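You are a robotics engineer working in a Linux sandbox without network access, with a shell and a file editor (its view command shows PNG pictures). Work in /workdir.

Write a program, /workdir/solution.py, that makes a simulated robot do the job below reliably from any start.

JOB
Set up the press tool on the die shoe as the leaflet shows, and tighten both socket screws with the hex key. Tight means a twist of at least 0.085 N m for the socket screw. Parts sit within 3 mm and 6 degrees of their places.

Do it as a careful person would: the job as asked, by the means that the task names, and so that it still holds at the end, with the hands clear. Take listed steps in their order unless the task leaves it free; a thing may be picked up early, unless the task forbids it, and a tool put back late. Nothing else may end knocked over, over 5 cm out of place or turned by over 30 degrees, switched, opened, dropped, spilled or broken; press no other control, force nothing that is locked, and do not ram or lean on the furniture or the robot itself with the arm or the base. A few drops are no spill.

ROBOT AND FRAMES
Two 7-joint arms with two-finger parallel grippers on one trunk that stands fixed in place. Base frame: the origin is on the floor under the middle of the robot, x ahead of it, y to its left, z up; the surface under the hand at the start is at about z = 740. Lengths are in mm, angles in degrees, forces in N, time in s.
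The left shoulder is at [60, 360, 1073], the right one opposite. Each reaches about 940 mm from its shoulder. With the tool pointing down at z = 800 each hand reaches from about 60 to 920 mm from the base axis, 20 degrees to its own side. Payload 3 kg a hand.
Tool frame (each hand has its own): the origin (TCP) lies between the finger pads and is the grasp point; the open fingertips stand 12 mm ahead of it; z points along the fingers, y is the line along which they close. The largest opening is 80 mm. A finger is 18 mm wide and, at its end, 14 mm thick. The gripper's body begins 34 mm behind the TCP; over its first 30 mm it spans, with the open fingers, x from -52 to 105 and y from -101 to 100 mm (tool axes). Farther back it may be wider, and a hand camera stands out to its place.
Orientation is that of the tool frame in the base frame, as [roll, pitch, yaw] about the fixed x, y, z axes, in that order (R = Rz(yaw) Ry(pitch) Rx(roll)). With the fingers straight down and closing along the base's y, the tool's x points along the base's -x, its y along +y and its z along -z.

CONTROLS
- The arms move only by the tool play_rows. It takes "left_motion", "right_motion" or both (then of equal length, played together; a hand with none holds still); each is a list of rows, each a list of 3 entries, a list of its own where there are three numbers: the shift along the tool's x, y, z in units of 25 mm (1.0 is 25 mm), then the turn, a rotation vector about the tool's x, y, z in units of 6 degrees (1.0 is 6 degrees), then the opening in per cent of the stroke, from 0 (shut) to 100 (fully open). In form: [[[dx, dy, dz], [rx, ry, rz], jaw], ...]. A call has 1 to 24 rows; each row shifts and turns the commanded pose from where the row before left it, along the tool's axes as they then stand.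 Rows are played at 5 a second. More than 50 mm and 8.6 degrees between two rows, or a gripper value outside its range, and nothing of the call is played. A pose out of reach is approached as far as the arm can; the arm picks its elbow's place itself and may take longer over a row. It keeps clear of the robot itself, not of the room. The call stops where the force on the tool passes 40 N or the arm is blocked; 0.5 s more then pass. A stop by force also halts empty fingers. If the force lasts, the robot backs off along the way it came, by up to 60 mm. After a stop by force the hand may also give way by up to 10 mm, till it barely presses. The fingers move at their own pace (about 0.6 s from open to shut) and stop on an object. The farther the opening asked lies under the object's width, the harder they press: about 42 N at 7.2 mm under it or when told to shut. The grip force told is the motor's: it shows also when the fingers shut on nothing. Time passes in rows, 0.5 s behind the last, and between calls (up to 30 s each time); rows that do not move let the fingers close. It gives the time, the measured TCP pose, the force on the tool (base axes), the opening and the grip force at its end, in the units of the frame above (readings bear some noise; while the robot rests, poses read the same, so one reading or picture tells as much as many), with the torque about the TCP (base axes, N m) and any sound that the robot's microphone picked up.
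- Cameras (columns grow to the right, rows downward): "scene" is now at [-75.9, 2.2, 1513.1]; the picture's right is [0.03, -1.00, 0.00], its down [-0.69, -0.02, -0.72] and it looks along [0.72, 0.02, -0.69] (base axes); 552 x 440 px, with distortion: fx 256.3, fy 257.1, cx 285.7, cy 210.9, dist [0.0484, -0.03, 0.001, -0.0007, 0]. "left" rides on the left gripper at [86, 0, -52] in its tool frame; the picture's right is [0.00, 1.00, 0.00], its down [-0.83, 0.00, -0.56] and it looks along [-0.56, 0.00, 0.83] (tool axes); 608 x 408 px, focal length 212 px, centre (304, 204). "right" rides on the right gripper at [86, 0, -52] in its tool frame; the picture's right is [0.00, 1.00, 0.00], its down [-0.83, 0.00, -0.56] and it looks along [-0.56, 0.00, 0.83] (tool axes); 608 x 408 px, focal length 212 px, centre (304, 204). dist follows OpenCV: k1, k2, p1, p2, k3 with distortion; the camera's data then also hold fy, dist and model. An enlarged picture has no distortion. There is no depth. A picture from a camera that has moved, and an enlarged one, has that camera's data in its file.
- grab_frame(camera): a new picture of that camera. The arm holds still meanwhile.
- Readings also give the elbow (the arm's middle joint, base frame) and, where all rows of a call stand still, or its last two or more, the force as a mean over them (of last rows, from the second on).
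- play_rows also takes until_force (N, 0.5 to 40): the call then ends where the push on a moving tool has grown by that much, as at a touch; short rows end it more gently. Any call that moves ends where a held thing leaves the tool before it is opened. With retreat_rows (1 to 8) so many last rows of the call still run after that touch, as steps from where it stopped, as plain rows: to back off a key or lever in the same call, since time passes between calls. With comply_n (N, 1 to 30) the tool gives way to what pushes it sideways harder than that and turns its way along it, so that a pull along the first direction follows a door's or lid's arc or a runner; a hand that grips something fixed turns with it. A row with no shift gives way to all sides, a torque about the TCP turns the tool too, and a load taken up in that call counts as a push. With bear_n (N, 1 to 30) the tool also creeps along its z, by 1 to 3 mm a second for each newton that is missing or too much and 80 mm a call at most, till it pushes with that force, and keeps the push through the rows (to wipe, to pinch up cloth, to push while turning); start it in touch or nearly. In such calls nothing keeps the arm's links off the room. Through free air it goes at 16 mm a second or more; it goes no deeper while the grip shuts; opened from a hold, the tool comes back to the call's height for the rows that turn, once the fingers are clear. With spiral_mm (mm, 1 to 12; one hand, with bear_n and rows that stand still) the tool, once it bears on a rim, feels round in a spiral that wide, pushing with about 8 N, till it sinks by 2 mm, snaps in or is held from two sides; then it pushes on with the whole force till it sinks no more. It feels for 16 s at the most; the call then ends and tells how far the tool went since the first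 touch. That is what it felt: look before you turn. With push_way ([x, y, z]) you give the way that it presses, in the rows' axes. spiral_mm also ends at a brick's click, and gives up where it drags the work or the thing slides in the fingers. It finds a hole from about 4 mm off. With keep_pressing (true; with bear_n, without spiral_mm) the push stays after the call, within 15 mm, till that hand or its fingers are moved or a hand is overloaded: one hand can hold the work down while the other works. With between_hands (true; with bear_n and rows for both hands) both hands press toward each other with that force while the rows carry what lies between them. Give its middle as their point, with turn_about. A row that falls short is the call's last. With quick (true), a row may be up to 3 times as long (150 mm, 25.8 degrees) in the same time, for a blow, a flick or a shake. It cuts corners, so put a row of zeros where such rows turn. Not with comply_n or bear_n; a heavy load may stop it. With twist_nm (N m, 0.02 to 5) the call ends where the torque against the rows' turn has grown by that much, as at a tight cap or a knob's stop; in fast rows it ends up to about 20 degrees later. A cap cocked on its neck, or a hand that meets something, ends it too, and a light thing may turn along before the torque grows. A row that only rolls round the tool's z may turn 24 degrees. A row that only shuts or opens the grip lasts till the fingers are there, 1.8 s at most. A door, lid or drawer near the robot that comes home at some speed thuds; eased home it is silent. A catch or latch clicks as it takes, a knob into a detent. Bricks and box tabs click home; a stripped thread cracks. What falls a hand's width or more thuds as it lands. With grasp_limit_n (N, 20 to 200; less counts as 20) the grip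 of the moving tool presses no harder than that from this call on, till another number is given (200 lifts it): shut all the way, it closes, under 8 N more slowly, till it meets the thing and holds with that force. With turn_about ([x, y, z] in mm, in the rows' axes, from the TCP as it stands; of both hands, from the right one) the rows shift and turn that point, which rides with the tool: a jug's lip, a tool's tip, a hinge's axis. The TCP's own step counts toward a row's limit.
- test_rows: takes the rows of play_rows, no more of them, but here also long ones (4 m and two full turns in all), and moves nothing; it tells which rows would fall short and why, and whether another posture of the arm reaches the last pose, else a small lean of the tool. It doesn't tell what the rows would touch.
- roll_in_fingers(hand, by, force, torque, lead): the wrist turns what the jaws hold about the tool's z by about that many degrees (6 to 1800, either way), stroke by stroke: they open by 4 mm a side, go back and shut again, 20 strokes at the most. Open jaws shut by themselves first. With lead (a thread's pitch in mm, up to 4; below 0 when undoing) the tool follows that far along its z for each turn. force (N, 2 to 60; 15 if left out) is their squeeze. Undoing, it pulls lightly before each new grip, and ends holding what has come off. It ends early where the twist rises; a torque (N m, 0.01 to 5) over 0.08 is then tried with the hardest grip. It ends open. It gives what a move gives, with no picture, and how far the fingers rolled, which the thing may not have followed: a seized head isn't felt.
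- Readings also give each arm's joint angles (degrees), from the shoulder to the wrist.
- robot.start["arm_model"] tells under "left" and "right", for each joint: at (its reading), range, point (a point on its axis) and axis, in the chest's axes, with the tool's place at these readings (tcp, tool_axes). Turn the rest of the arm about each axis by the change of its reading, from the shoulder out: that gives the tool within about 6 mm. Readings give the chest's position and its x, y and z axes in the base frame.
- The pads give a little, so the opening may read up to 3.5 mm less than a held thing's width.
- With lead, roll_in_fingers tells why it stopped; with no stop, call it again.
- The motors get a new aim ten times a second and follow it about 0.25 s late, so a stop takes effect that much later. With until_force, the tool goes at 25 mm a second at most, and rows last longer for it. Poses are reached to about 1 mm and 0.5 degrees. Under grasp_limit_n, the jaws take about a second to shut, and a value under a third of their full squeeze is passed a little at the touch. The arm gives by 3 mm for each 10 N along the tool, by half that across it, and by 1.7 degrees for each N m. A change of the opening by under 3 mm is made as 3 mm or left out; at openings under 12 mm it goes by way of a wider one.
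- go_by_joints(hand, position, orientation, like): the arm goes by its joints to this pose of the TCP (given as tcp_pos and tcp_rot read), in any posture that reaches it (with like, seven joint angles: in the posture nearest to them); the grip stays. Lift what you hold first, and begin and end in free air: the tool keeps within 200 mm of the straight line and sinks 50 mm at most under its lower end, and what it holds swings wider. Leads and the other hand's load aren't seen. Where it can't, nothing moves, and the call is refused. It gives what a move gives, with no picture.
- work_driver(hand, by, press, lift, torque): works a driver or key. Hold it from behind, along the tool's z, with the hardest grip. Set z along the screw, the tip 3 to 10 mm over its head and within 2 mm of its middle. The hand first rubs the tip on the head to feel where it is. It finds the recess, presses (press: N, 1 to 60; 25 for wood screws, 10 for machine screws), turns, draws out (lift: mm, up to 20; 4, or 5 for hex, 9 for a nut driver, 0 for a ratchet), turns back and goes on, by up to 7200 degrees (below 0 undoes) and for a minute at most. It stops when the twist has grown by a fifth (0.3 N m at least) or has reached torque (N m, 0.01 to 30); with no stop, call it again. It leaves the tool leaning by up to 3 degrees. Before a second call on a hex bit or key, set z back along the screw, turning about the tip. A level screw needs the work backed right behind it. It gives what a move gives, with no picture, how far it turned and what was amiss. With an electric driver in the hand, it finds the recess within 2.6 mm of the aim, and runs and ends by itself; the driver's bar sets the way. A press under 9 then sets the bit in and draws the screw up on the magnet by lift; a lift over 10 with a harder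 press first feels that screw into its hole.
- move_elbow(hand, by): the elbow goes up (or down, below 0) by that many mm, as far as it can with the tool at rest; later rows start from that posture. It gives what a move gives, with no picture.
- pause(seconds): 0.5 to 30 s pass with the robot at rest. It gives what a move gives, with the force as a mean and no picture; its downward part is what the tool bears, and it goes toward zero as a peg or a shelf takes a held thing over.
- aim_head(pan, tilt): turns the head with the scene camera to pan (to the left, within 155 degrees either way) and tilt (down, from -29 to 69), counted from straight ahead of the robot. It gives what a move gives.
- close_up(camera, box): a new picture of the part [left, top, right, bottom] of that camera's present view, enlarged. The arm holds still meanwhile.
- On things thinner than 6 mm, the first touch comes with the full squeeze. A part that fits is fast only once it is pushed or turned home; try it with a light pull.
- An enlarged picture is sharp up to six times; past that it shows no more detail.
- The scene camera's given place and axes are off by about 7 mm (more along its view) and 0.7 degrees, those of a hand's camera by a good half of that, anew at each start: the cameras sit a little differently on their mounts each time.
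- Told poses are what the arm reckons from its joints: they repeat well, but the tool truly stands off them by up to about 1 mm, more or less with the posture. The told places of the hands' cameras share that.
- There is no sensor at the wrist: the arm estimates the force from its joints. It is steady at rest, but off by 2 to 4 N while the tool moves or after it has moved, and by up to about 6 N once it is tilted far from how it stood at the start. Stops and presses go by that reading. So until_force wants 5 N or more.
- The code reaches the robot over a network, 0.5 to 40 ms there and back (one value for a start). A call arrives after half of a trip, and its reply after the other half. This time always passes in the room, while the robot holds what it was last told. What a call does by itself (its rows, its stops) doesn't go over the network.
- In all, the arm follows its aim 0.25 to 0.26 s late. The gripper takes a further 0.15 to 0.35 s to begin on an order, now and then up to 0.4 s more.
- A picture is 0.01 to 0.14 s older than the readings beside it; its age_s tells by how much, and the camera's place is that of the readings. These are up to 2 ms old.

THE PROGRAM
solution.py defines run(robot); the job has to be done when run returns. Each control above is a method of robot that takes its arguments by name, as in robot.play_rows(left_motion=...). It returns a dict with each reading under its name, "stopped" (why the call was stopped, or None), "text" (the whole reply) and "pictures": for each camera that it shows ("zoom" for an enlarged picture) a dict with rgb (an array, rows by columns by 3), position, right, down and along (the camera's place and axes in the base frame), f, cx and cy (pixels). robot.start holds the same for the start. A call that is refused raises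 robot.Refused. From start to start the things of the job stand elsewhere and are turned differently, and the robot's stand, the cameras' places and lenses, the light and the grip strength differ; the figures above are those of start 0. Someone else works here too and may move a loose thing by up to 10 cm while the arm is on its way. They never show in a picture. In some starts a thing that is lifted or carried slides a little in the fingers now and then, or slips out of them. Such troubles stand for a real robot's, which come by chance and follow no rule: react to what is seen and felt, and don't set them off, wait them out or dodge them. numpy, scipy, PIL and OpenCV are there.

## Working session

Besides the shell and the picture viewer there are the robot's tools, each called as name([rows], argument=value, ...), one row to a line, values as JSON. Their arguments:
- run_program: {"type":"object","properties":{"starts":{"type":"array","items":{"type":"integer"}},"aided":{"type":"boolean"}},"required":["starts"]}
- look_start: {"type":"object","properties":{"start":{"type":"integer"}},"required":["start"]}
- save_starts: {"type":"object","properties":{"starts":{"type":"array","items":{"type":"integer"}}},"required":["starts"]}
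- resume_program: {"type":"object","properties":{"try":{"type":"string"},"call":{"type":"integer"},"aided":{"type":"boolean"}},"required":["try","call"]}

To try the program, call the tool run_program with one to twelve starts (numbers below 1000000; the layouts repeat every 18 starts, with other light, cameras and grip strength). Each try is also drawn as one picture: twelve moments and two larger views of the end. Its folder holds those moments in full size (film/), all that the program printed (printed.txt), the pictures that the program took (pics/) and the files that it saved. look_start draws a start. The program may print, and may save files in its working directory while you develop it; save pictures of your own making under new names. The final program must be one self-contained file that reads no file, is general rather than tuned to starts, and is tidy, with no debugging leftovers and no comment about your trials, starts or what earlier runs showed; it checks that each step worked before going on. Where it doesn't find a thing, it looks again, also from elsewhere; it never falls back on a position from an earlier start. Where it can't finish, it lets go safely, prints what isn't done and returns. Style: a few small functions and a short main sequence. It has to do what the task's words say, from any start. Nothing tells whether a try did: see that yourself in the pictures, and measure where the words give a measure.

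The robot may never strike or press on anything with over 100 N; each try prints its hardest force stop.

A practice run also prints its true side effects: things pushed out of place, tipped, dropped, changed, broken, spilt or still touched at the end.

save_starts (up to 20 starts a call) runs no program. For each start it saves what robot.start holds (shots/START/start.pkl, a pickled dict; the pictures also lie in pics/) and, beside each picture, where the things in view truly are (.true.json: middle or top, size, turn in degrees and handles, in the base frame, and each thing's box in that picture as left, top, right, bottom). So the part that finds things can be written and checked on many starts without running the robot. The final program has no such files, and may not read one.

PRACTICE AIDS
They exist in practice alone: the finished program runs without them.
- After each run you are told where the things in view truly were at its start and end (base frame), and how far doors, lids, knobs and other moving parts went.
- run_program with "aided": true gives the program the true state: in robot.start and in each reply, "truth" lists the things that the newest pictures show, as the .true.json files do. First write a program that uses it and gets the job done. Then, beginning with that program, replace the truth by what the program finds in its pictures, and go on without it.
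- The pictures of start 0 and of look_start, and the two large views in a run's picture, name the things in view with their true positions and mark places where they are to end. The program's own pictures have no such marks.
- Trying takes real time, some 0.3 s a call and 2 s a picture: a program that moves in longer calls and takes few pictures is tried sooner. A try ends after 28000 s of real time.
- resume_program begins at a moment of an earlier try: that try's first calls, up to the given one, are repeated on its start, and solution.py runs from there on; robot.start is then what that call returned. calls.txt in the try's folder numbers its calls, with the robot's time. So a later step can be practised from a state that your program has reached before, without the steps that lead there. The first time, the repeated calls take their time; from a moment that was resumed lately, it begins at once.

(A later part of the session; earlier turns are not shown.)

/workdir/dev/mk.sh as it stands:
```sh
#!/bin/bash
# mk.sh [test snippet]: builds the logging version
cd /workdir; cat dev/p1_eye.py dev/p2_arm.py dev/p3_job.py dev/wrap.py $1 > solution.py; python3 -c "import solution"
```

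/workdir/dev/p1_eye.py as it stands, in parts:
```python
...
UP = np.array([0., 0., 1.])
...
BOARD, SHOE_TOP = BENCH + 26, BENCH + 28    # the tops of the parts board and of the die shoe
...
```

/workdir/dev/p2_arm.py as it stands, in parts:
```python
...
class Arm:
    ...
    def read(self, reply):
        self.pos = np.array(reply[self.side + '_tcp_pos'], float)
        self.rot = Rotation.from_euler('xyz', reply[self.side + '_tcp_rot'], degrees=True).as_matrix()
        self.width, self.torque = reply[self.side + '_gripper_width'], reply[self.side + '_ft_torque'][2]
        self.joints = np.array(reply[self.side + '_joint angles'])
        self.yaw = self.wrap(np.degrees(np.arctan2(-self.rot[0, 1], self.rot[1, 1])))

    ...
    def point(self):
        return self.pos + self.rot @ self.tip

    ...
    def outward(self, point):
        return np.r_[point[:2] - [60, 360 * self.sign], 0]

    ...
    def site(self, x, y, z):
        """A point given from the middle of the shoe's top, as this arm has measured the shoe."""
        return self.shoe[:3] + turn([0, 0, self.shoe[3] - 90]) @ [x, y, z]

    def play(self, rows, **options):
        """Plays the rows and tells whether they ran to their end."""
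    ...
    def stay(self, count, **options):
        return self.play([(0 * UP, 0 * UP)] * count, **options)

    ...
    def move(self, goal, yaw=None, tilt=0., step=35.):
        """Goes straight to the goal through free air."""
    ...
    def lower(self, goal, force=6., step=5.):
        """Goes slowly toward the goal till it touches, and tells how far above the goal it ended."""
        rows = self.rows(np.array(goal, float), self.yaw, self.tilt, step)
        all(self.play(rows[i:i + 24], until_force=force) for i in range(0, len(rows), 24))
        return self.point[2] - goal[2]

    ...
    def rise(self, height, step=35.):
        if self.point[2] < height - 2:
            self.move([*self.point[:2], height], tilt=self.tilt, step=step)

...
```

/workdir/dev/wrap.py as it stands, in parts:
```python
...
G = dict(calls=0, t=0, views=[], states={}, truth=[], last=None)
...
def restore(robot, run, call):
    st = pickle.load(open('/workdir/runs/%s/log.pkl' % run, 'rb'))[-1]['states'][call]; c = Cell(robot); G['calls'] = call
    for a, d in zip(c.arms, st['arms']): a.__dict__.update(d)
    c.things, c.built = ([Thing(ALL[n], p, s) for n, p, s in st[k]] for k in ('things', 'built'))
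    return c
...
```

```bash
cd /workdir; ls runs/026_start1; cut -c1-200 runs/026_start1/log.txt | tail -90
```

```text
calls.txt
film
film.png
log.pkl
log.txt
pics
printed.txt
solution.py
   445 q right [37.3, 29.4, -38.5, 115.8, 26.6, 43.7, -162.4] [657.8, -357.4, 882.4]
   449 inspect [ 688.74 -313.01  766.09    0.     90.  ] [('gauge pin', [689.1, -313.0, 762.4, 0.0, 90.0], 0.32), ('socket screw', [689.3, -313.1, 765.8, 0.0, 90.0], 0.47)]
   449 grasp right [ 689.33 -313.07  785.79] 145 23.7
   455 q right [63.5, 60.9, -49.7, 67.5, 45.1, 70.0, 15.0] [689.4, 61.7, 898.8]
   458 TRUE in hand shank plate [  0.1 -41.2  42.1] 1 w 9.0
   460 TRUE in hand shank plate [39.9 -0.5 43.1] 1 w 9.0
   460 slide -0.20 -0.5 0.36 0.36
   460 hole [-0.14  0.38 -0.24] 0.64
   462 aim [-0.11 -0.21  3.24]
   463 in [ -0.26   0.09 -17.96] -0.7
   469 placed [-0.79 -0.19 -1.86  0.    0.  ] 0.49
== 469 t 748.4 ('socket screw', 0, -41)
   477 survey [ 649.8  -214.74  791.  ] [([689.0, -258.0, 766.0, 0.0, 90.0], 0.48)] 2
   482 inspect [ 688.59 -257.96  766.27    0.     90.  ] [('gauge pin', [689.0, -257.5, 761.4, 0.0, 90.0], 0.34), ('socket screw', [689.0, -257.5, 764.6, 0.0, 90.0], 0.51)]
   482 grasp right [ 689.04 -257.52  784.64] 90 23.7
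   484 q right [44.9, 49.2, -38.3, 103.4, 42.7, 43.3, -106.2] [689.2, -258.0, 784.8]
   486 q right [45.6, 46.3, -39.4, 104.4, 41.1, 44.7, -105.5] [688.8, -257.7, 808.1]
   490 TRUE in hand socket screw [-0.1 -0.3 19.2] 1 w 9.0
   492 TRUE in hand socket screw [ 0.1 -0.2 18.5] 1 w 9.0
   492 slide -0.13 -1.25 0.35 0.35
   492 hole [ 0.12  0.33 -0.36] 0.53
   494 aim [-0.35 -1.06  2.6 ]
   495 in [  0.76   0.88 -16.7 ] 0.4
   501 placed [-1.21 -0.   -1.3   0.    0.  ] 0.46
== 501 t 799.5 ()
   504 q right [43.3, 55.1, -54.6, 84.9, 47.8, 65.3, -20.4] [766.5, -312.7, 895.9]
   505 inspect [ 766.15 -312.66  838.3     0.2     0.  ] [('hex key', [768.0, -312.6, 837.2, 180.0, 0.6], 0.49)]
   505 grasp right [ 768.02 -312.57  840.52] 360.0431516945218 30.6
   510 q right [45.3, 50.9, -59.7, 82.7, 45.2, 72.1, -19.1] [766.9, -312.9, 970.8]
   516 stroke 80.0>76.7 [ 0.09 -0.38] True 240 0.02
   520 q right [37.8, 35.4, -12.2, 83.3, 8.3, 62.1, -172.5] [688.4, -20.8, 970.1]
   523 q right [61.1, 46.0, -44.5, 83.0, 33.6, 64.9, 54.6] [688.1, -21.0, 942.6]
   523 stroke 81.3>77.4 [ 0.24 -0.49] True 240 0.16
   526 q right [42.5, 36.0, -18.3, 83.4, 11.8, 62.3, -90.4] [687.5, -20.5, 970.1]
   530 q right [56.8, 43.2, -37.9, 83.6, 28.2, 62.8, 57.1] [688.1, -21.5, 941.6]
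   530 stroke 77.3>76.4 [ 0.35 -0.63] True 240 0.22
   533 q right [39.8, 40.9, -11.0, 73.8, 7.6, 66.0, -83.1] [687.5, 31.5, 970.2]
   537 q right [51.7, 49.6, -28.2, 67.8, 23.1, 68.0, 61.9] [688.1, 60.6, 941.4]
   537 stroke 77.0>76.2 [-0.2  -0.33] True 240 0.03
   540 q right [33.0, 37.7, -3.5, 78.5, 2.3, 64.0, -84.4] [687.0, 8.1, 971.0]
   544 q right [49.6, 40.3, -27.8, 83.7, 20.1, 61.3, 61.9] [687.9, -20.9, 941.2]
   544 stroke 76.6>76.0 [-0.33 -0.27] True 241 0.03
   547 q right [32.4, 40.3, -0.6, 74.1, 0.2, 65.4, -78.9] [687.8, 31.2, 970.6]
   551 q right [47.8, 48.1, -21.5, 68.3, 17.2, 66.7, 64.6] [687.6, 61.3, 940.8]
   551 stroke 76.2>75.6 [-0.27 -0.19] True 240 0.06
   554 q right [28.5, 37.6, 2.5, 78.8, -1.8, 63.5, -82.2] [687.7, 7.7, 969.6]
   558 q right [45.1, 38.6, -21.6, 84.6, 15.6, 59.7, 63.8] [687.8, -21.2, 940.4]
   558 stroke 75.9>75.2 [-0.07 -0.21] True 240 0.06
   561 q right [28.9, 40.6, 4.2, 73.7, -3.4, 65.9, -78.0] [688.3, 30.5, 969.4]
   565 stroke 75.7>74.9 [-0.31 -0.07] True 240 0.1
   572 stroke 75.1>74.6 [-0.04 -0.1 ] True 240 0.0
   580 stroke 74.9>73.8 [-0.04 -0.17] True 241 0.07
   587 stroke 74.7>73.8 [-0.12 -0.46] True 240 0.06
   594 stroke 73.8>73.2 [ 0.05 -0.46] True 240 0.05
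   601 stroke 74.1>73.5 [ 0.13 -0.17] True 240 -0.03
   608 stroke 77.0>76.9 [1.41 0.1 ] True 240 0.06
   615 stroke 75.5>72.8 [ 0.1  -0.23] True 240 0.04
   622 stroke 73.1>72.4 [-0.04 -0.2 ] True 240 0.07
   629 stroke 72.8>71.8 [ 0.04 -0.32] True 241 0.03
   636 stroke 72.4>71.7 [-0.25 -0.22] True 240 0.03
   643 stroke 72.1>71.4 [-0.11 -0.21] True 240 0.03
   650 stroke 71.5>70.9 [-0.28  0.02] False 236 0.04
   652 tight? 0.15 0.06
   659 stroke 71.5>71.4 [0.98 0.9 ] False 43 0.13
   661 tight? 0.25 0.1
   667 stroke 73.7>71.0 [0.95 0.53] False 53 0.08
   669 tight? 0.01 0.03
   675 stroke 71.1>71.2 [0.54 0.03] False 6 -0.01
   677 tight? 0.06 0.1
   683 stroke 70.9>70.8 [0.58 0.34] False 16 0.1
   685 tight? 0.09 0.1
   691 stroke 73.0>70.9 [-0.27  0.25] False 62 0.1
   693 tight? 0.08 0.07
   699 stroke 74.4>72.9 [-0.52 -0.03] False 11 0.05
   701 tight? 0.12 0.1
   707 stroke 73.3>71.2 [1.16 0.56] False 26 0.08
   709 tight? 0.16 0.06
   715 stroke 73.1>70.8 [0.63 0.69] False 36 0.03
   717 tight? 0.01 0.09
   724 stroke 74.4>74.2 [ 2.11 -0.92] True 241 0.04
   731 stroke 72.8>70.8 [ 0.04 -0.46] False 17 0.1
   733 tight? 0.32 0.02
   739 stroke 74.3>71.1 [0.82 0.68] False 46 0.05
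   741 tight? -0.03 0.03
   747 stroke 73.1>70.8 [0.67 1.04] False 52 0.11
   749 tight? 0.46 0.17
   755 stroke 72.9>70.7 [-1.19  0.95] False 21 0.31
   757 tight? 0.58 0.09
Not finished, the right arm did not get to [687. -20. 873.]. Not fitted: []; screws not tight.
END 767 1341.7
```

```bash
cd /workdir; cut -c1-200 runs/026_start17/log.txt | tail -60
```

```text
   669 inspect [ 739.75 -207.31  765.78    0.     90.  ] [('gauge pin', [739.6, -207.4, 762.7, 0.0, 90.0], 0.33), ('socket screw', [739.7, -207.5, 766.0, 0.0, 90.0], 0.52)]
   669 grasp right [ 739.71 -207.52  785.99] 90 23.7
   675 q right [51.0, 63.7, -41.6, 54.8, 38.2, 72.9, 16.8] [738.7, 30.1, 900.3]
   677 TRUE in hand socket screw [-0.3 -0.2 21. ] 1 w 9.1
   679 TRUE in hand socket screw [ 0.   0.8 20.6] 2 w 9.1
   679 slide 0.36 -0.25 0.30 0.30
   679 hole [ 0.31 -0.27  0.33] 0.47
   681 aim [0.69 0.92 3.27]
   682 in [  0.04  -1.35 -16.03] 1.8
   683 bear [ -0.16  -0.45 -16.33] 1.5
   690 placed [ 0.85  0.49 -1.73  0.    0.  ] 0.48
== 690 t 1161.5 ()
   691 q right [35.3, 62.7, -44.1, 59.4, 40.6, 71.8, -3.7] [818.4, -207.1, 896.7]
   694 inspect [ 817.75 -262.1   838.68   -0.09    0.  ] [('hex key', [819.6, -262.3, 835.7, 179.6, 1.4], 0.44)]
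   694 grasp right [ 819.61 -262.34  839.01] 359.62705481310593 30.6
   704 q right [45.1, 67.6, -29.9, 35.2, 28.4, 76.4, 65.5] [732.5, 107.4, 942.7]
   704 stroke 78.8>78.2 [0.79 0.28] True 240 0.03
   707 q right [37.4, 55.8, -11.9, 48.5, 10.4, 74.5, -86.7] [736.4, 57.1, 969.4]
   711 stroke 78.8>76.0 [0.64 0.26] True 240 -0.07
   718 stroke 78.2>75.4 [0.37 0.3 ] True 240 0.07
   725 stroke 75.9>75.1 [0.56 0.04] True 240 -0.13
   732 stroke 75.3>74.4 [0.69 0.35] True 240 0.04
   739 stroke 74.9>74.3 [0.57 0.06] True 240 -0.09
   746 stroke 74.4>73.9 [ 0.37 -0.13] True 240 0.11
   753 stroke 74.2>73.6 [ 0.56 -0.06] True 240 -0.02
   760 stroke 73.6>73.0 [0.84 0.51] True 240 0.02
   767 stroke 73.2>72.7 [0.62 0.03] True 240 -0.06
   774 stroke 72.9>72.5 [0.85 0.37] True 240 0.03
   782 stroke 72.7>71.9 [0.75 0.02] True 240 -0.01
   789 stroke 72.2>71.4 [0.77 0.51] True 240 0.05
   796 stroke 71.8>71.1 [ 0.56 -0.25] True 240 -0.11
   803 stroke 73.8>70.7 [0.86 0.24] True 240 -0.01
   810 stroke 70.8>70.0 [ 0.54 -0.14] True 240 0.06
   817 stroke 70.4>69.8 [1.01 0.34] True 240 -0.07
   824 stroke 70.2>69.6 [0.38 0.06] True 240 -0.13
   831 stroke 69.7>69.5 [0.89 0.9 ] False 113 0.09
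   833 tight? 0.15 0.04
   839 stroke 69.5>69.3 [0.19 0.41] False 82 0.03
   841 tight? 0.19 0.03
   847 stroke 71.4>69.0 [0.13 0.96] False 59 0.08
   849 tight? 0.03 -0.01
   855 stroke 69.1>69.0 [-0.05  0.22] False 5 -0.01
   857 tight? 0.04 -0.05
   863 stroke 68.8>68.8 [0.5  0.27] False 10 0.01
   865 tight? 0.14 0.04
   871 stroke 71.8>68.7 [0.9  0.27] False 16 0.15
   873 tight? 0.44 0.02
   879 stroke 70.9>68.7 [-0.23  0.1 ] False 27 -0.01
   881 tight? -0.01 0.04
   887 stroke 70.8>68.3 [-0.04  0.29] False 32 0.02
   889 tight? 0.09 0.05
   895 stroke 70.4>68.3 [-0.34  0.47] False 38 0.02
   897 tight? 0.06 0.03
   903 stroke 70.5>68.0 [-0.33  0.75] False 43 0.06
   905 tight? 0.13 -0.03
   911 stroke 69.7>67.9 [ 0.26 -0.44] False 17 0.25
   913 tight? 0.53 0.16
   915 STOP stopped in row 2 (right hand): the held thing left the tool; the commanded pose is now the measured one 
Not finished, it slipped out of the fingers. Not fitted: []; screws not tight.
END 917 1640.4
```

```bash
cd /workdir; tail -22 runs/026_start1/calls.txt | cut -c1-330; echo; tail -12 runs/026_start17/calls.txt | cut -c1-330; cat runs/026_start17/printed.txt | tail -20 | cut -c1-400
```

```text
746 1306.8 s play_rows
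747 1308.4 s play_rows
748 1310.0 s play_rows
749 1311.3 s play_rows
750 1312.2 s play_rows
751 1313.2 s play_rows
752 1315.3 s play_rows
753 1316.2 s play_rows
754 1317.7 s play_rows
755 1318.9 s play_rows
756 1320.4 s play_rows
757 1321.7 s play_rows
758 1322.7 s play_rows
759 1323.6 s play_rows
760 1324.7 s play_rows
761 1326.3 s play_rows
762 1331.6 s play_rows
763 1333.3 s play_rows
764 1334.5 s play_rows
765 1335.6 s play_rows
766 1336.8 s play_rows
767 1341.7 s play_rows

906 1622.4 s play_rows
907 1623.3 s play_rows
908 1625.6 s play_rows
909 1626.6 s play_rows
910 1628.0 s play_rows
911 1629.1 s play_rows
912 1630.7 s play_rows
913 1632.0 s play_rows
914 1633.2 s play_rows
915 1634.1 s play_rows
916 1635.2 s play_rows
917 1640.4 s play_rows
Not finished, it slipped out of the fingers. Not fitted: []; screws not tight.
END 917 1640.4
```

View /workdir/runs/026_start17/film.png

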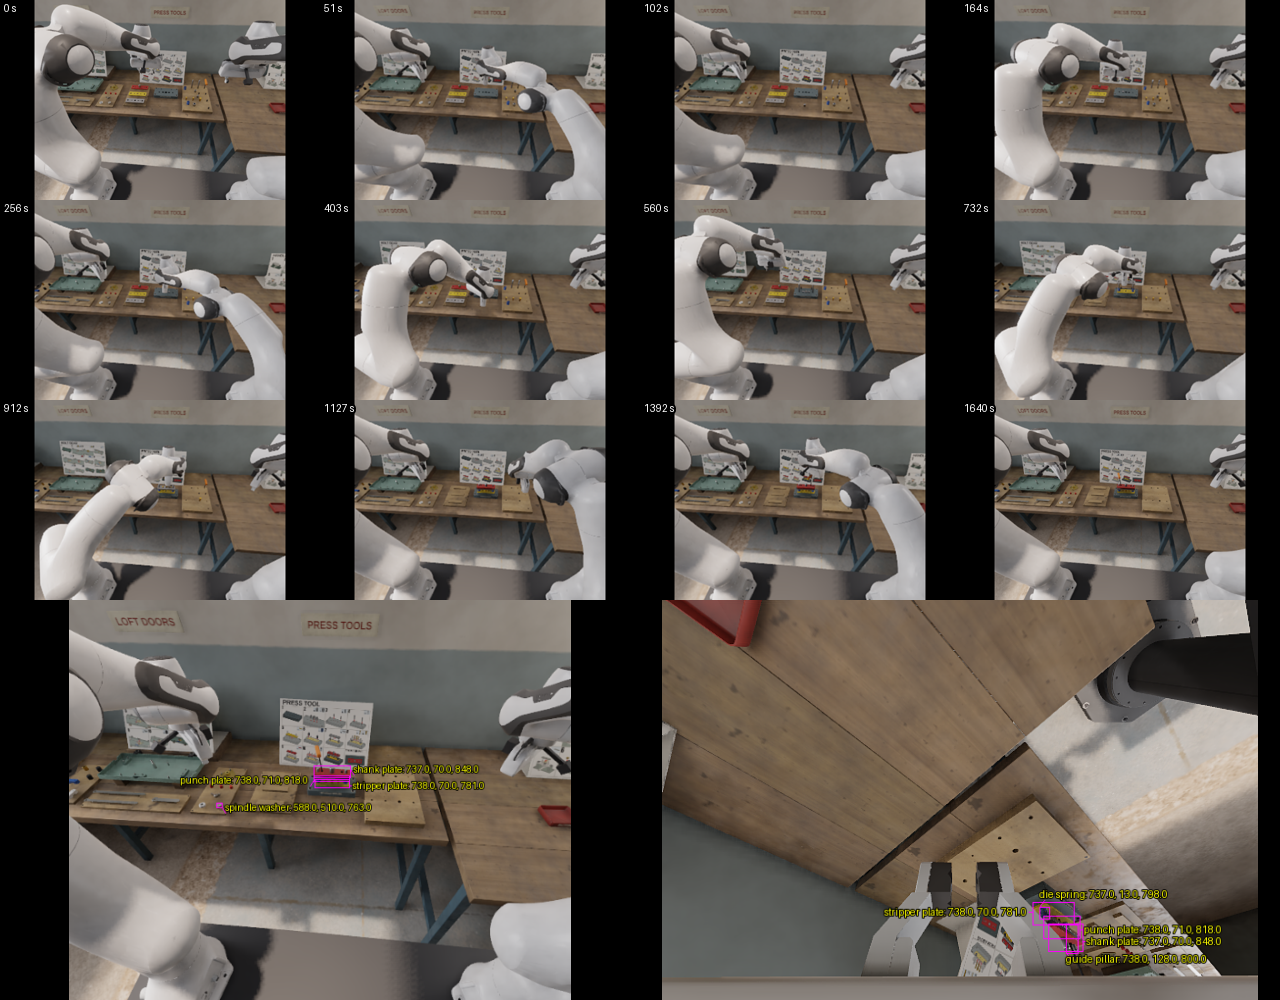

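```bash
cd /workdir
cat > dev/t10.py <<'E'
def job(robot):
    c = restore(robot, '026_start1', 501); arm = c.right
    arm.read(robot.start); arm.jaw = 0.; arm.held = arm.width; arm.tip = np.array([0, 0, 840.52 - (837.2 - 94)])
    print(arm.point, arm.yaw, arm.width)
    def show(tag): print(tag, 'yaw %.1f' % arm.yaw, 'z %.1f' % (arm.point[2] - SHOE_TOP), 'Tz', arm.torque, 'F', G['last']['right_contact_force'], 'w', arm.width, G['last']['stopped'] and G['last']['stopped'][:100])
    for y in (41, -41, 41):
        screw = arm.site(0, y, 0)
        for k in range(3):
            out = arm.outward(screw); start = np.degrees(np.arctan2(out[1], out[0])) + 168
            arm.move([*arm.point[:2], arm.point[2] + 7], step=2); show('lifted')
            arm.rise(SHOE_TOP + 105); arm.move([*screw[:2], SHOE_TOP + 105], start); arm.move([*screw[:2], SHOE_TOP + 81]); arm.lower([*screw[:2], SHOE_TOP + 60], 5, 3); show('down')
            ok = arm.play([(0 * UP, 12 * UP)] * 20, bear_n=5, twist_nm=.3); show('stroke')
            if not ok: break
        print(G['last']['text'][-700:])
        for k in range(4): arm.play([(0 * UP, 1.5 * UP)] + [(0 * UP, 0 * UP)] * 2); show(' fwd')
        for k in range(16): arm.play([(0 * UP, -1.5 * UP)] + [(0 * UP, 0 * UP)] * 2); show(' back')
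        for k in range(16): arm.play([(0 * UP, 1.5 * UP)] + [(0 * UP, 0 * UP)] * 2); show(' fwd')
        arm.stay(6, comply_n=1); show('comply')
        for k in range(5): arm.play([(0 * UP, -1.5 * UP)] + [(0 * UP, 0 * UP)] * 2); show(' back')
E
dev/mk.sh dev/t10.py
```

```text
(no output)
```

resume_program(try="026_start1", call=643, aided=true)

```text
start 1: the program ran to its end; ended at 1341 s after 148 calls; force stops 0; side effects: die key is still touched; picture: runs/027_start1/film.png
truly, at the start (base frame, mm): large die button middle [703.0, -201.0, 778.0], turned -107.0 degrees; large punch middle [611.0, -258.0, 771.0], turned -90.0 degrees; small die button middle [659.0, -207.0, 778.0], turned 1.0 degrees; small punch middle [611.0, -148.0, 771.0], turned -90.0 degrees; small die button middle [520.0, -241.0, 778.0], turned -94.0 degrees; small punch middle [611.0, -203.0, 771.0], turned -90.0 degrees; guide pillar middle [767.0, -203.0, 800.0], turned -90.0 degrees; gauge pin middle [533.0, -313.0, 764.0], turned -90.0 degrees; die spring middle [543.0, -190.0, 781.0], turned -88.0 degrees; guide pillar middle [767.0, -258.0, 800.0], turned -90.0 degrees; gauge pin middle [611.0, -313.0, 764.0], turned -90.0 degrees; die spring middle [651.0, -282.0, 781.0], turned 3.0 degrees; stripper plate middle [653.0, 260.0, 764.0], turned -90.0 degrees; punch plate middle [568.0, 260.0, 767.0], turned -90.0 degrees; shank plate middle [738.0, 260.0, 778.0], turned -90.0 degrees; socket screw middle [689.0, -258.0, 766.0], turned -90.0 degrees
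truly, at the end (base frame, mm): large die button middle [688.0, 20.0, 766.0], turned 18.0 degrees; large punch middle [688.0, 21.0, 806.0], turned -91.0 degrees; small die button middle [688.0, 46.0, 766.0], turned 46.0 degrees; small punch middle [687.0, -5.0, 806.0], turned -91.0 degrees; small punch middle [688.0, 46.0, 806.0], turned -92.0 degrees; guide pillar middle [687.0, -38.0, 800.0], turned -101.0 degrees; gauge pin middle [728.0, 65.0, 773.0], turned -90.0 degrees; die spring middle [687.0, -38.0, 798.0], turned -87.0 degrees; guide pillar middle [689.0, 78.0, 800.0], turned -95.0 degrees; gauge pin middle [728.0, -25.0, 773.0], turned -89.0 degrees; die spring middle [689.0, 78.0, 798.0], turned -10.0 degrees; stripper plate middle [688.0, 20.0, 780.0], turned -91.0 degrees; punch plate middle [688.0, 20.0, 818.0], turned -92.0 degrees; shank plate middle [688.0, 20.0, 848.0], turned -92.0 degrees; socket screw middle [686.0, -21.0, 830.0], turned -121.0 degrees; socket screw middle [689.0, 61.0, 830.0], turned 165.0 degrees
[687.99  60.93 839.18] -38.300000000000026 16.0
lifted yaw -38.2 z 78.2 Tz -0.04 F [0.9, -0.3, -1.6] w 16.0 None
down yaw 201.5 z 71.3 Tz 0.14 F [1.0, -0.8, 0.2] w 16.0 stopped in row 7 (right hand): the force on the tool changed by as much as was asked; the commanded 
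stroke yaw 113.0 z 71.1 Tz 0.01 F [0.5, -1.8, 0.7] w 16.0 stopped in row 8 (right hand): the torque grew by the amount asked; the commanded pose is now the me
s: [21.7, -3.4, -34.8, 128.5, -2.4, 54.4, -56.6]
left_elbow: [123.1, 386.2, 1391.9]
right_tcp_pos: [689.2, 60.8, 936.4]
right_tcp_rot: [-179.8, 0.4, -67.0]
right_contact_force: [0.5, -1.8, 0.7]
right_ft_torque: [-0.09, 0.06, 0.01]
right_gripper_width: 16.0
right_grip_force: 38.3
right_joint angles: [22.8, 47.5, 16.5, 68.7, -12.9, 65.3, -73.4]
right_elbow: [314.9, -227.0, 1228.0]
right joints allow a turn about the tool's z of: [210.0, -150.0]
chest position: [-0.2, 0.2, 1073.0]
chest axes: [[1.0, 0.0, 0.0001], [0.0, 1.0, -0.0001], [-0.0001, 0.0001, 1.0]]
head pan, tilt: [-1.8, 44.8]
stopped in row 8 (right hand): the torque grew by the amount asked; the commanded pose is now the measured one
comply yaw 107.0 z 71.2 Tz 0.27 F [2.5, 0.6, -0.4] w 16.0 None
lifted yaw 114.4 z 77.8 Tz -0.04 F [1.1, -0.5, -1.8] w 16.0 None
down yaw 196.3 z 71.8 Tz 0.13 F [0.6, -1.3, 1.0] w 16.0 stopped in row 5 (right hand): the force on the tool changed by as much as was asked; the commanded 
stroke yaw -3.4 z 71.2 Tz 0.01 F [0.6, 0.2, -0.8] w 16.0 stopped in row 18 (right han
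```

```bash
cd /workdir; grep -v '^left\|^right\|^chest\|^head\|^s:' runs/027_start1/log.txt | cut -c1-75
```

```text
[687.99  60.93 839.18] -38.300000000000026 16.0
lifted yaw -38.2 z 78.2 Tz -0.04 F [0.9, -0.3, -1.6] w 16.0 None
down yaw 201.5 z 71.3 Tz 0.14 F [1.0, -0.8, 0.2] w 16.0 stopped in row 7 (r
stroke yaw 113.0 z 71.1 Tz 0.01 F [0.5, -1.8, 0.7] w 16.0 stopped in row 8 
stopped in row 8 (right hand): the torque grew by the amount asked; the com
 fwd yaw 111.7 z 71.1 Tz 0.05 F [0.6, -0.2, -0.2] w 16.0 None
 fwd yaw 110.2 z 71.2 Tz 0.18 F [1.1, -0.7, 0.9] w 16.0 None
 fwd yaw 108.7 z 71.4 Tz 0.31 F [0.5, -0.2, 0.3] w 16.0 None
 fwd yaw 107.0 z 71.4 Tz 0.33 F [1.0, -0.8, -0.2] w 16.0 None
 back yaw 108.2 z 71.4 Tz 0.09 F [-0.4, -1.7, -0.3] w 16.0 None
 back yaw 110.1 z 71.2 Tz -0.01 F [-1.1, -1.4, -0.8] w 16.0 None
 back yaw 111.5 z 71.2 Tz 0.08 F [-0.1, -1.2, -0.5] w 16.0 None
 back yaw 112.9 z 71.2 Tz 0.08 F [1.7, -1.2, -0.2] w 16.0 None
 back yaw 114.3 z 71.2 Tz 0.1 F [1.3, -0.3, -0.6] w 16.0 None
 back yaw 115.8 z 71.2 Tz 0.16 F [-0.2, 0.0, -1.2] w 16.0 None
 back yaw 117.3 z 71.2 Tz 0.16 F [0.1, -1.0, -0.4] w 16.0 None
 back yaw 118.7 z 71.2 Tz 0.12 F [0.2, -0.5, -0.9] w 16.0 None
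 back yaw 120.5 z 71.2 Tz 0.06 F [0.8, 0.4, -0.4] w 16.0 None
 back yaw 121.8 z 71.2 Tz 0.03 F [0.4, -0.3, 0.8] w 16.0 None
 back yaw 123.3 z 71.2 Tz -0.11 F [-0.8, 0.4, 0.4] w 16.0 None
 back yaw 124.5 z 71.3 Tz -0.17 F [-0.2, 0.1, -0.9] w 16.0 None
 back yaw 126.1 z 71.3 Tz -0.17 F [-0.5, 0.1, -0.9] w 16.0 None
 back yaw 127.9 z 71.3 Tz -0.18 F [-1.7, -1.0, 0.1] w 16.0 None
 back yaw 129.2 z 71.3 Tz -0.14 F [-1.2, -0.1, -1.6] w 16.0 None
 back yaw 131.0 z 71.3 Tz -0.21 F [-0.3, -0.1, -0.4] w 16.0 None
 fwd yaw 129.7 z 71.3 Tz 0.03 F [0.2, 0.2, 0.4] w 16.0 None
 fwd yaw 128.1 z 71.3 Tz 0.09 F [-0.3, -1.3, 0.3] w 16.0 None
 fwd yaw 126.8 z 71.3 Tz 0.06 F [0.4, -0.4, 0.2] w 16.0 None
 fwd yaw 124.9 z 71.3 Tz -0.05 F [0.7, -0.1, -0.3] w 16.0 None
 fwd yaw 123.5 z 71.3 Tz -0.07 F [2.1, -0.6, 0.5] w 16.0 None
 fwd yaw 122.1 z 71.3 Tz -0.05 F [0.1, 0.4, 0.1] w 16.0 None
 fwd yaw 120.6 z 71.3 Tz -0.06 F [0.3, 0.0, -0.2] w 16.0 None
 fwd yaw 119.1 z 71.2 Tz -0.08 F [1.5, -0.9, -1.0] w 16.0 None
 fwd yaw 117.8 z 71.2 Tz -0.09 F [1.1, -0.9, -1.4] w 16.0 None
 fwd yaw 116.2 z 71.3 Tz 0.15 F [0.2, -0.7, -0.9] w 16.0 None
 fwd yaw 114.5 z 71.3 Tz 0.25 F [-1.2, 0.0, -0.2] w 16.0 None
 fwd yaw 113.1 z 71.3 Tz 0.27 F [1.0, -0.9, -1.0] w 16.0 None
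 fwd yaw 111.5 z 71.2 Tz 0.2 F [0.0, -0.6, -0.4] w 16.0 None
 fwd yaw 110.1 z 71.2 Tz 0.23 F [2.4, -0.8, -1.0] w 16.0 None
 fwd yaw 108.3 z 71.2 Tz 0.26 F [3.0, -0.8, -1.5] w 16.0 None
 fwd yaw 107.1 z 71.2 Tz 0.31 F [2.6, 0.6, -0.4] w 16.0 None
comply yaw 107.0 z 71.2 Tz 0.27 F [2.5, 0.6, -0.4] w 16.0 None
 back yaw 108.5 z 71.1 Tz 0.05 F [0.4, -0.7, -1.1] w 16.0 None
 back yaw 110.0 z 71.1 Tz 0.09 F [0.7, -1.0, -1.0] w 16.0 None
 back yaw 111.4 z 71.1 Tz 0.02 F [0.8, -1.3, -0.1] w 16.0 None
 back yaw 112.9 z 71.1 Tz 0.07 F [0.4, -0.5, -0.5] w 16.0 None
 back yaw 114.4 z 71.1 Tz 0.05 F [0.2, 0.4, -0.2] w 16.0 None
lifted yaw 114.4 z 77.8 Tz -0.04 F [1.1, -0.5, -1.8] w 16.0 None
down yaw 196.3 z 71.8 Tz 0.13 F [0.6, -1.3, 1.0] w 16.0 stopped in row 5 (r
stroke yaw -3.4 z 71.2 Tz 0.01 F [0.6, 0.2, -0.8] w 16.0 stopped in row 18 
 angles: [21.7, -3.4, -34.8, 128.5, -2.4, 54.4, -56.6]
stopped in row 18 (right hand): the torque grew by the amount asked; the co
 fwd yaw -4.3 z 71.2 Tz 0.01 F [1.0, 1.5, -0.4] w 16.0 None
 fwd yaw -5.8 z 71.2 Tz 0.26 F [-0.2, 0.1, -1.8] w 16.0 None
 fwd yaw -7.4 z 71.3 Tz 0.41 F [0.3, -0.4, -0.7] w 16.0 None
 fwd yaw -9.0 z 71.3 Tz 0.43 F [1.4, 0.9, -2.1] w 16.0 None
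 back yaw -7.9 z 71.3 Tz 0.19 F [0.1, 0.1, -2.1] w 16.0 None
 back yaw -6.3 z 71.2 Tz 0.08 F [-0.2, -0.4, -1.3] w 16.0 None
 back yaw -4.6 z 71.1 Tz 0.04 F [1.3, -0.2, -0.9] w 16.0 None
 back yaw -3.1 z 71.1 Tz 0.1 F [0.9, -1.7, 0.3] w 16.0 None
 back yaw -1.6 z 71.1 Tz 0.08 F [1.3, -0.1, -0.6] w 16.0 None
 back yaw -0.2 z 71.1 Tz 0.06 F [0.7, -0.7, -1.0] w 16.0 None
 back yaw 1.3 z 71.1 Tz 0.08 F [-0.1, -1.0, -0.9] w 16.0 None
 back yaw 2.8 z 71.1 Tz 0.09 F [-0.2, -0.7, -1.7] w 16.0 None
 back yaw 4.2 z 71.1 Tz 0.05 F [0.8, -0.3, 0.0] w 16.0 None
 back yaw 6.0 z 71.1 Tz -0.01 F [2.0, -0.5, -0.7] w 16.0 None
 back yaw 7.3 z 71.1 Tz -0.09 F [3.2, -1.4, -1.7] w 16.0 None
 back yaw 8.7 z 71.1 Tz -0.16 F [2.6, -0.7, -0.4] w 16.0 None
 back yaw 10.1 z 71.1 Tz -0.18 F [1.6, -0.7, -0.3] w 16.0 None
 back yaw 11.5 z 71.1 Tz -0.16 F [1.8, -0.2, -0.7] w 16.0 None
 back yaw 13.0 z 71.2 Tz -0.12 F [2.7, -0.3, -1.6] w 16.0 None
 back yaw 14.6 z 71.2 Tz -0.11 F [1.5, -0.5, -1.5] w 16.0 None
 fwd yaw 13.4 z 71.1 Tz 0.1 F [0.7, -0.8, -1.1] w 16.0 None
 fwd yaw 11.9 z 71.1 Tz 0.02 F [-0.1, -1.0, -0.3] w 16.0 None
 fwd yaw 10.4 z 71.1 Tz 0.05 F [0.0, -1.8, -0.9] w 16.0 None
 fwd yaw 9.0 z 71.1 Tz -0.05 F [1.3, -1.3, -1.0] w 16.0 None
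 fwd yaw 7.7 z 71.1 Tz -0.1 F [0.9, -0.2, 0.0] w 16.0 None
 fwd yaw 5.8 z 71.1 Tz -0.1 F [0.9, 0.4, 0.7] w 16.0 None
 fwd yaw 4.4 z 71.1 Tz -0.08 F [0.7, -0.1, 0.0] w 16.0 None
 fwd yaw 2.9 z 71.1 Tz -0.02 F [0.8, 0.3, 0.4] w 16.0 None
 fwd yaw 1.4 z 71.1 Tz -0.08 F [0.6, -1.4, -0.1] w 16.0 None
 fwd yaw -0.1 z 71.1 Tz 0.09 F [0.7, -0.3, -0.5] w 16.0 None
 fwd yaw -1.4 z 71.1 Tz 0.14 F [-0.8, -0.9, 1.1] w 16.0 None
 fwd yaw -2.8 z 71.1 Tz 0.35 F [0.2, -1.0, -0.4] w 16.0 None
 fwd yaw -4.5 z 71.1 Tz 0.29 F [0.6, -0.7, -0.9] w 16.0 None
 fwd yaw -5.9 z 71.2 Tz 0.36 F [-0.6, 0.5, -0.3] w 16.0 None
 fwd yaw -7.5 z 71.2 Tz 0.3 F [1.3, -0.2, -1.3] w 16.0 None
 fwd yaw -8.9 z 71.2 Tz 0.32 F [1.8, -1.7, -0.9] w 16.0 None
comply yaw -9.3 z 71.3 Tz 0.35 F [1.2, -1.9, 0.5] w 16.0 None
 back yaw -8.0 z 71.3 Tz 0.11 F [0.9, -1.1, -0.6] w 16.0 None
 back yaw -6.2 z 71.2 Tz 0.05 F [0.7, -0.8, -1.1] w 16.0 None
 back yaw -4.7 z 71.1 Tz 0.02 F [1.0, -1.1, -1.5] w 16.0 None
 back yaw -3.2 z 71.1 Tz 0.05 F [1.5, -0.9, 0.3] w 16.0 None
 back yaw -1.8 z 71.1 Tz 0.08 F [0.2, 0.1, 0.8] w 16.0 None
lifted yaw -1.8 z 77.8 Tz -0.18 F [0.6, -0.8, -1.7] w 16.0 None
down yaw 202.2 z 73.4 Tz 0.31 F [0.4, -0.6, 0.1] w 16.0 stopped in row 5 (r
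stroke yaw 161.1 z 71.1 Tz 0.08 F [0.5, -1.7, 0.0] w 16.0 stopped in row 5 
t_joint angles: [21.6, -3.4, -34.8, 128.5, -2.4, 54.4, -56.6]
stopped in row 5 (right hand): the torque grew by the amount asked; the com
 fwd yaw 159.6 z 71.1 Tz 0.1 F [0.7, -1.8, 0.7] w 16.0 None
 fwd yaw 158.2 z 71.1 Tz 0.06 F [1.0, 0.1, 1.3] w 16.0 None
 fwd yaw 157.0 z 71.1 Tz 0.22 F [0.9, -0.3, 0.2] w 16.0 None
 fwd yaw 155.5 z 71.1 Tz 0.47 F [1.4, -0.2, 0.8] w 16.0 None
 back yaw 156.4 z 71.1 Tz 0.19 F [0.9, -0.6, 0.0] w 16.0 None
 back yaw 157.9 z 71.1 Tz -0.01 F [1.4, -1.1, -0.5] w 16.0 None
 back yaw 159.8 z 71.1 Tz -0.04 F [2.0, 0.2, -0.2] w 16.0 None
 back yaw 161.2 z 71.1 Tz -0.02 F [0.8, -0.4, 0.4] w 16.0 None
 back yaw 162.6 z 71.1 Tz -0.03 F [1.0, 0.1, -0.6] w 16.0 None
 back yaw 164.1 z 71.1 Tz -0.01 F [2.1, -1.2, 0.3] w 16.0 None
 back yaw 165.5 z 71.1 Tz -0.03 F [0.9, 0.4, 0.0] w 16.0 None
 back yaw 166.9 z 71.1 Tz 0.02 F [1.4, -0.6, -0.9] w 16.0 None
 back yaw 168.8 z 71.1 Tz 0.05 F [1.8, -0.6, 0.1] w 16.0 None
 back yaw 170.1 z 71.1 Tz 0.07 F [1.1, 1.4, -0.6] w 16.0 None
 back yaw 171.6 z 71.1 Tz 0.03 F [-1.2, 0.0, -1.0] w 16.0 None
 back yaw 173.0 z 71.1 Tz -0.14 F [-1.8, -0.2, -0.3] w 16.0 None
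 back yaw 174.3 z 71.2 Tz -0.3 F [-1.6, 0.6, -0.9] w 16.0 None
 back yaw 175.5 z 71.3 Tz -0.44 F [-1.1, -0.3, -0.2] w 16.0 None
 back yaw 177.0 z 71.3 Tz -0.47 F [-0.4, -0.5, 0.0] w 16.2 None
 back yaw 178.6 z 71.4 Tz -0.38 F [1.4, 0.7, -0.3] w 16.2 None
 fwd yaw 177.8 z 71.4 Tz -0.19 F [0.1, 0.4, -0.9] w 16.2 None
 fwd yaw 176.6 z 71.3 Tz 0.01 F [-0.8, 1.2, -1.2] w 16.2 None
 fwd yaw 174.9 z 71.3 Tz -0.09 F [-0.3, -1.2, -1.6] w 16.2 None
 fwd yaw 173.0 z 71.2 Tz 0.08 F [-0.7, 0.6, -0.6] w 16.2 None
 fwd yaw 171.7 z 71.2 Tz 0.05 F [0.2, 0.0, -1.5] w 16.0 None
 fwd yaw 170.3 z 71.2 Tz 0.0 F [0.7, 0.1, -1.0] w 16.0 None
 fwd yaw 168.8 z 71.2 Tz 0.01 F [1.0, -0.2, -0.5] w 16.0 None
 fwd yaw 167.3 z 71.2 Tz 0.01 F [1.2, 0.3, 0.1] w 16.0 None
 fwd yaw 165.9 z 71.2 Tz -0.01 F [1.3, -0.2, -0.2] w 16.0 None
 fwd yaw 164.1 z 71.2 Tz 0.06 F [0.9, -1.4, -1.6] w 16.0 None
 fwd yaw 162.7 z 71.2 Tz 0.08 F [1.2, -0.9, -0.4] w 16.0 None
 fwd yaw 161.1 z 71.2 Tz 0.22 F [1.1, 0.1, -1.0] w 16.0 None
 fwd yaw 159.7 z 71.2 Tz 0.29 F [1.2, 0.9, 0.1] w 16.0 None
 fwd yaw 158.6 z 71.2 Tz 0.21 F [0.8, 0.2, -0.3] w 16.0 None
 fwd yaw 157.2 z 71.2 Tz 0.27 F [2.2, 0.5, 0.0] w 16.0 None
 fwd yaw 156.0 z 71.2 Tz 0.54 F [3.5, 0.5, -0.3] w 16.2 None
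comply yaw 155.3 z 71.3 Tz 0.47 F [1.4, -1.1, 1.2] w 16.2 None
 back yaw 156.3 z 71.3 Tz 0.31 F [-0.2, -1.0, -0.3] w 16.2 None
 back yaw 157.6 z 71.3 Tz 0.17 F [-1.9, -0.9, -0.6] w 16.0 None
 back yaw 159.0 z 71.3 Tz 0.0 F [1.0, 0.9, -0.8] w 16.0 None
 back yaw 160.9 z 71.2 Tz 0.03 F [-0.3, 0.5, 0.3] w 16.0 None
 back yaw 162.3 z 71.2 Tz 0.06 F [-0.8, 0.3, -0.4] w 16.0 None
END 649 1340.9
```

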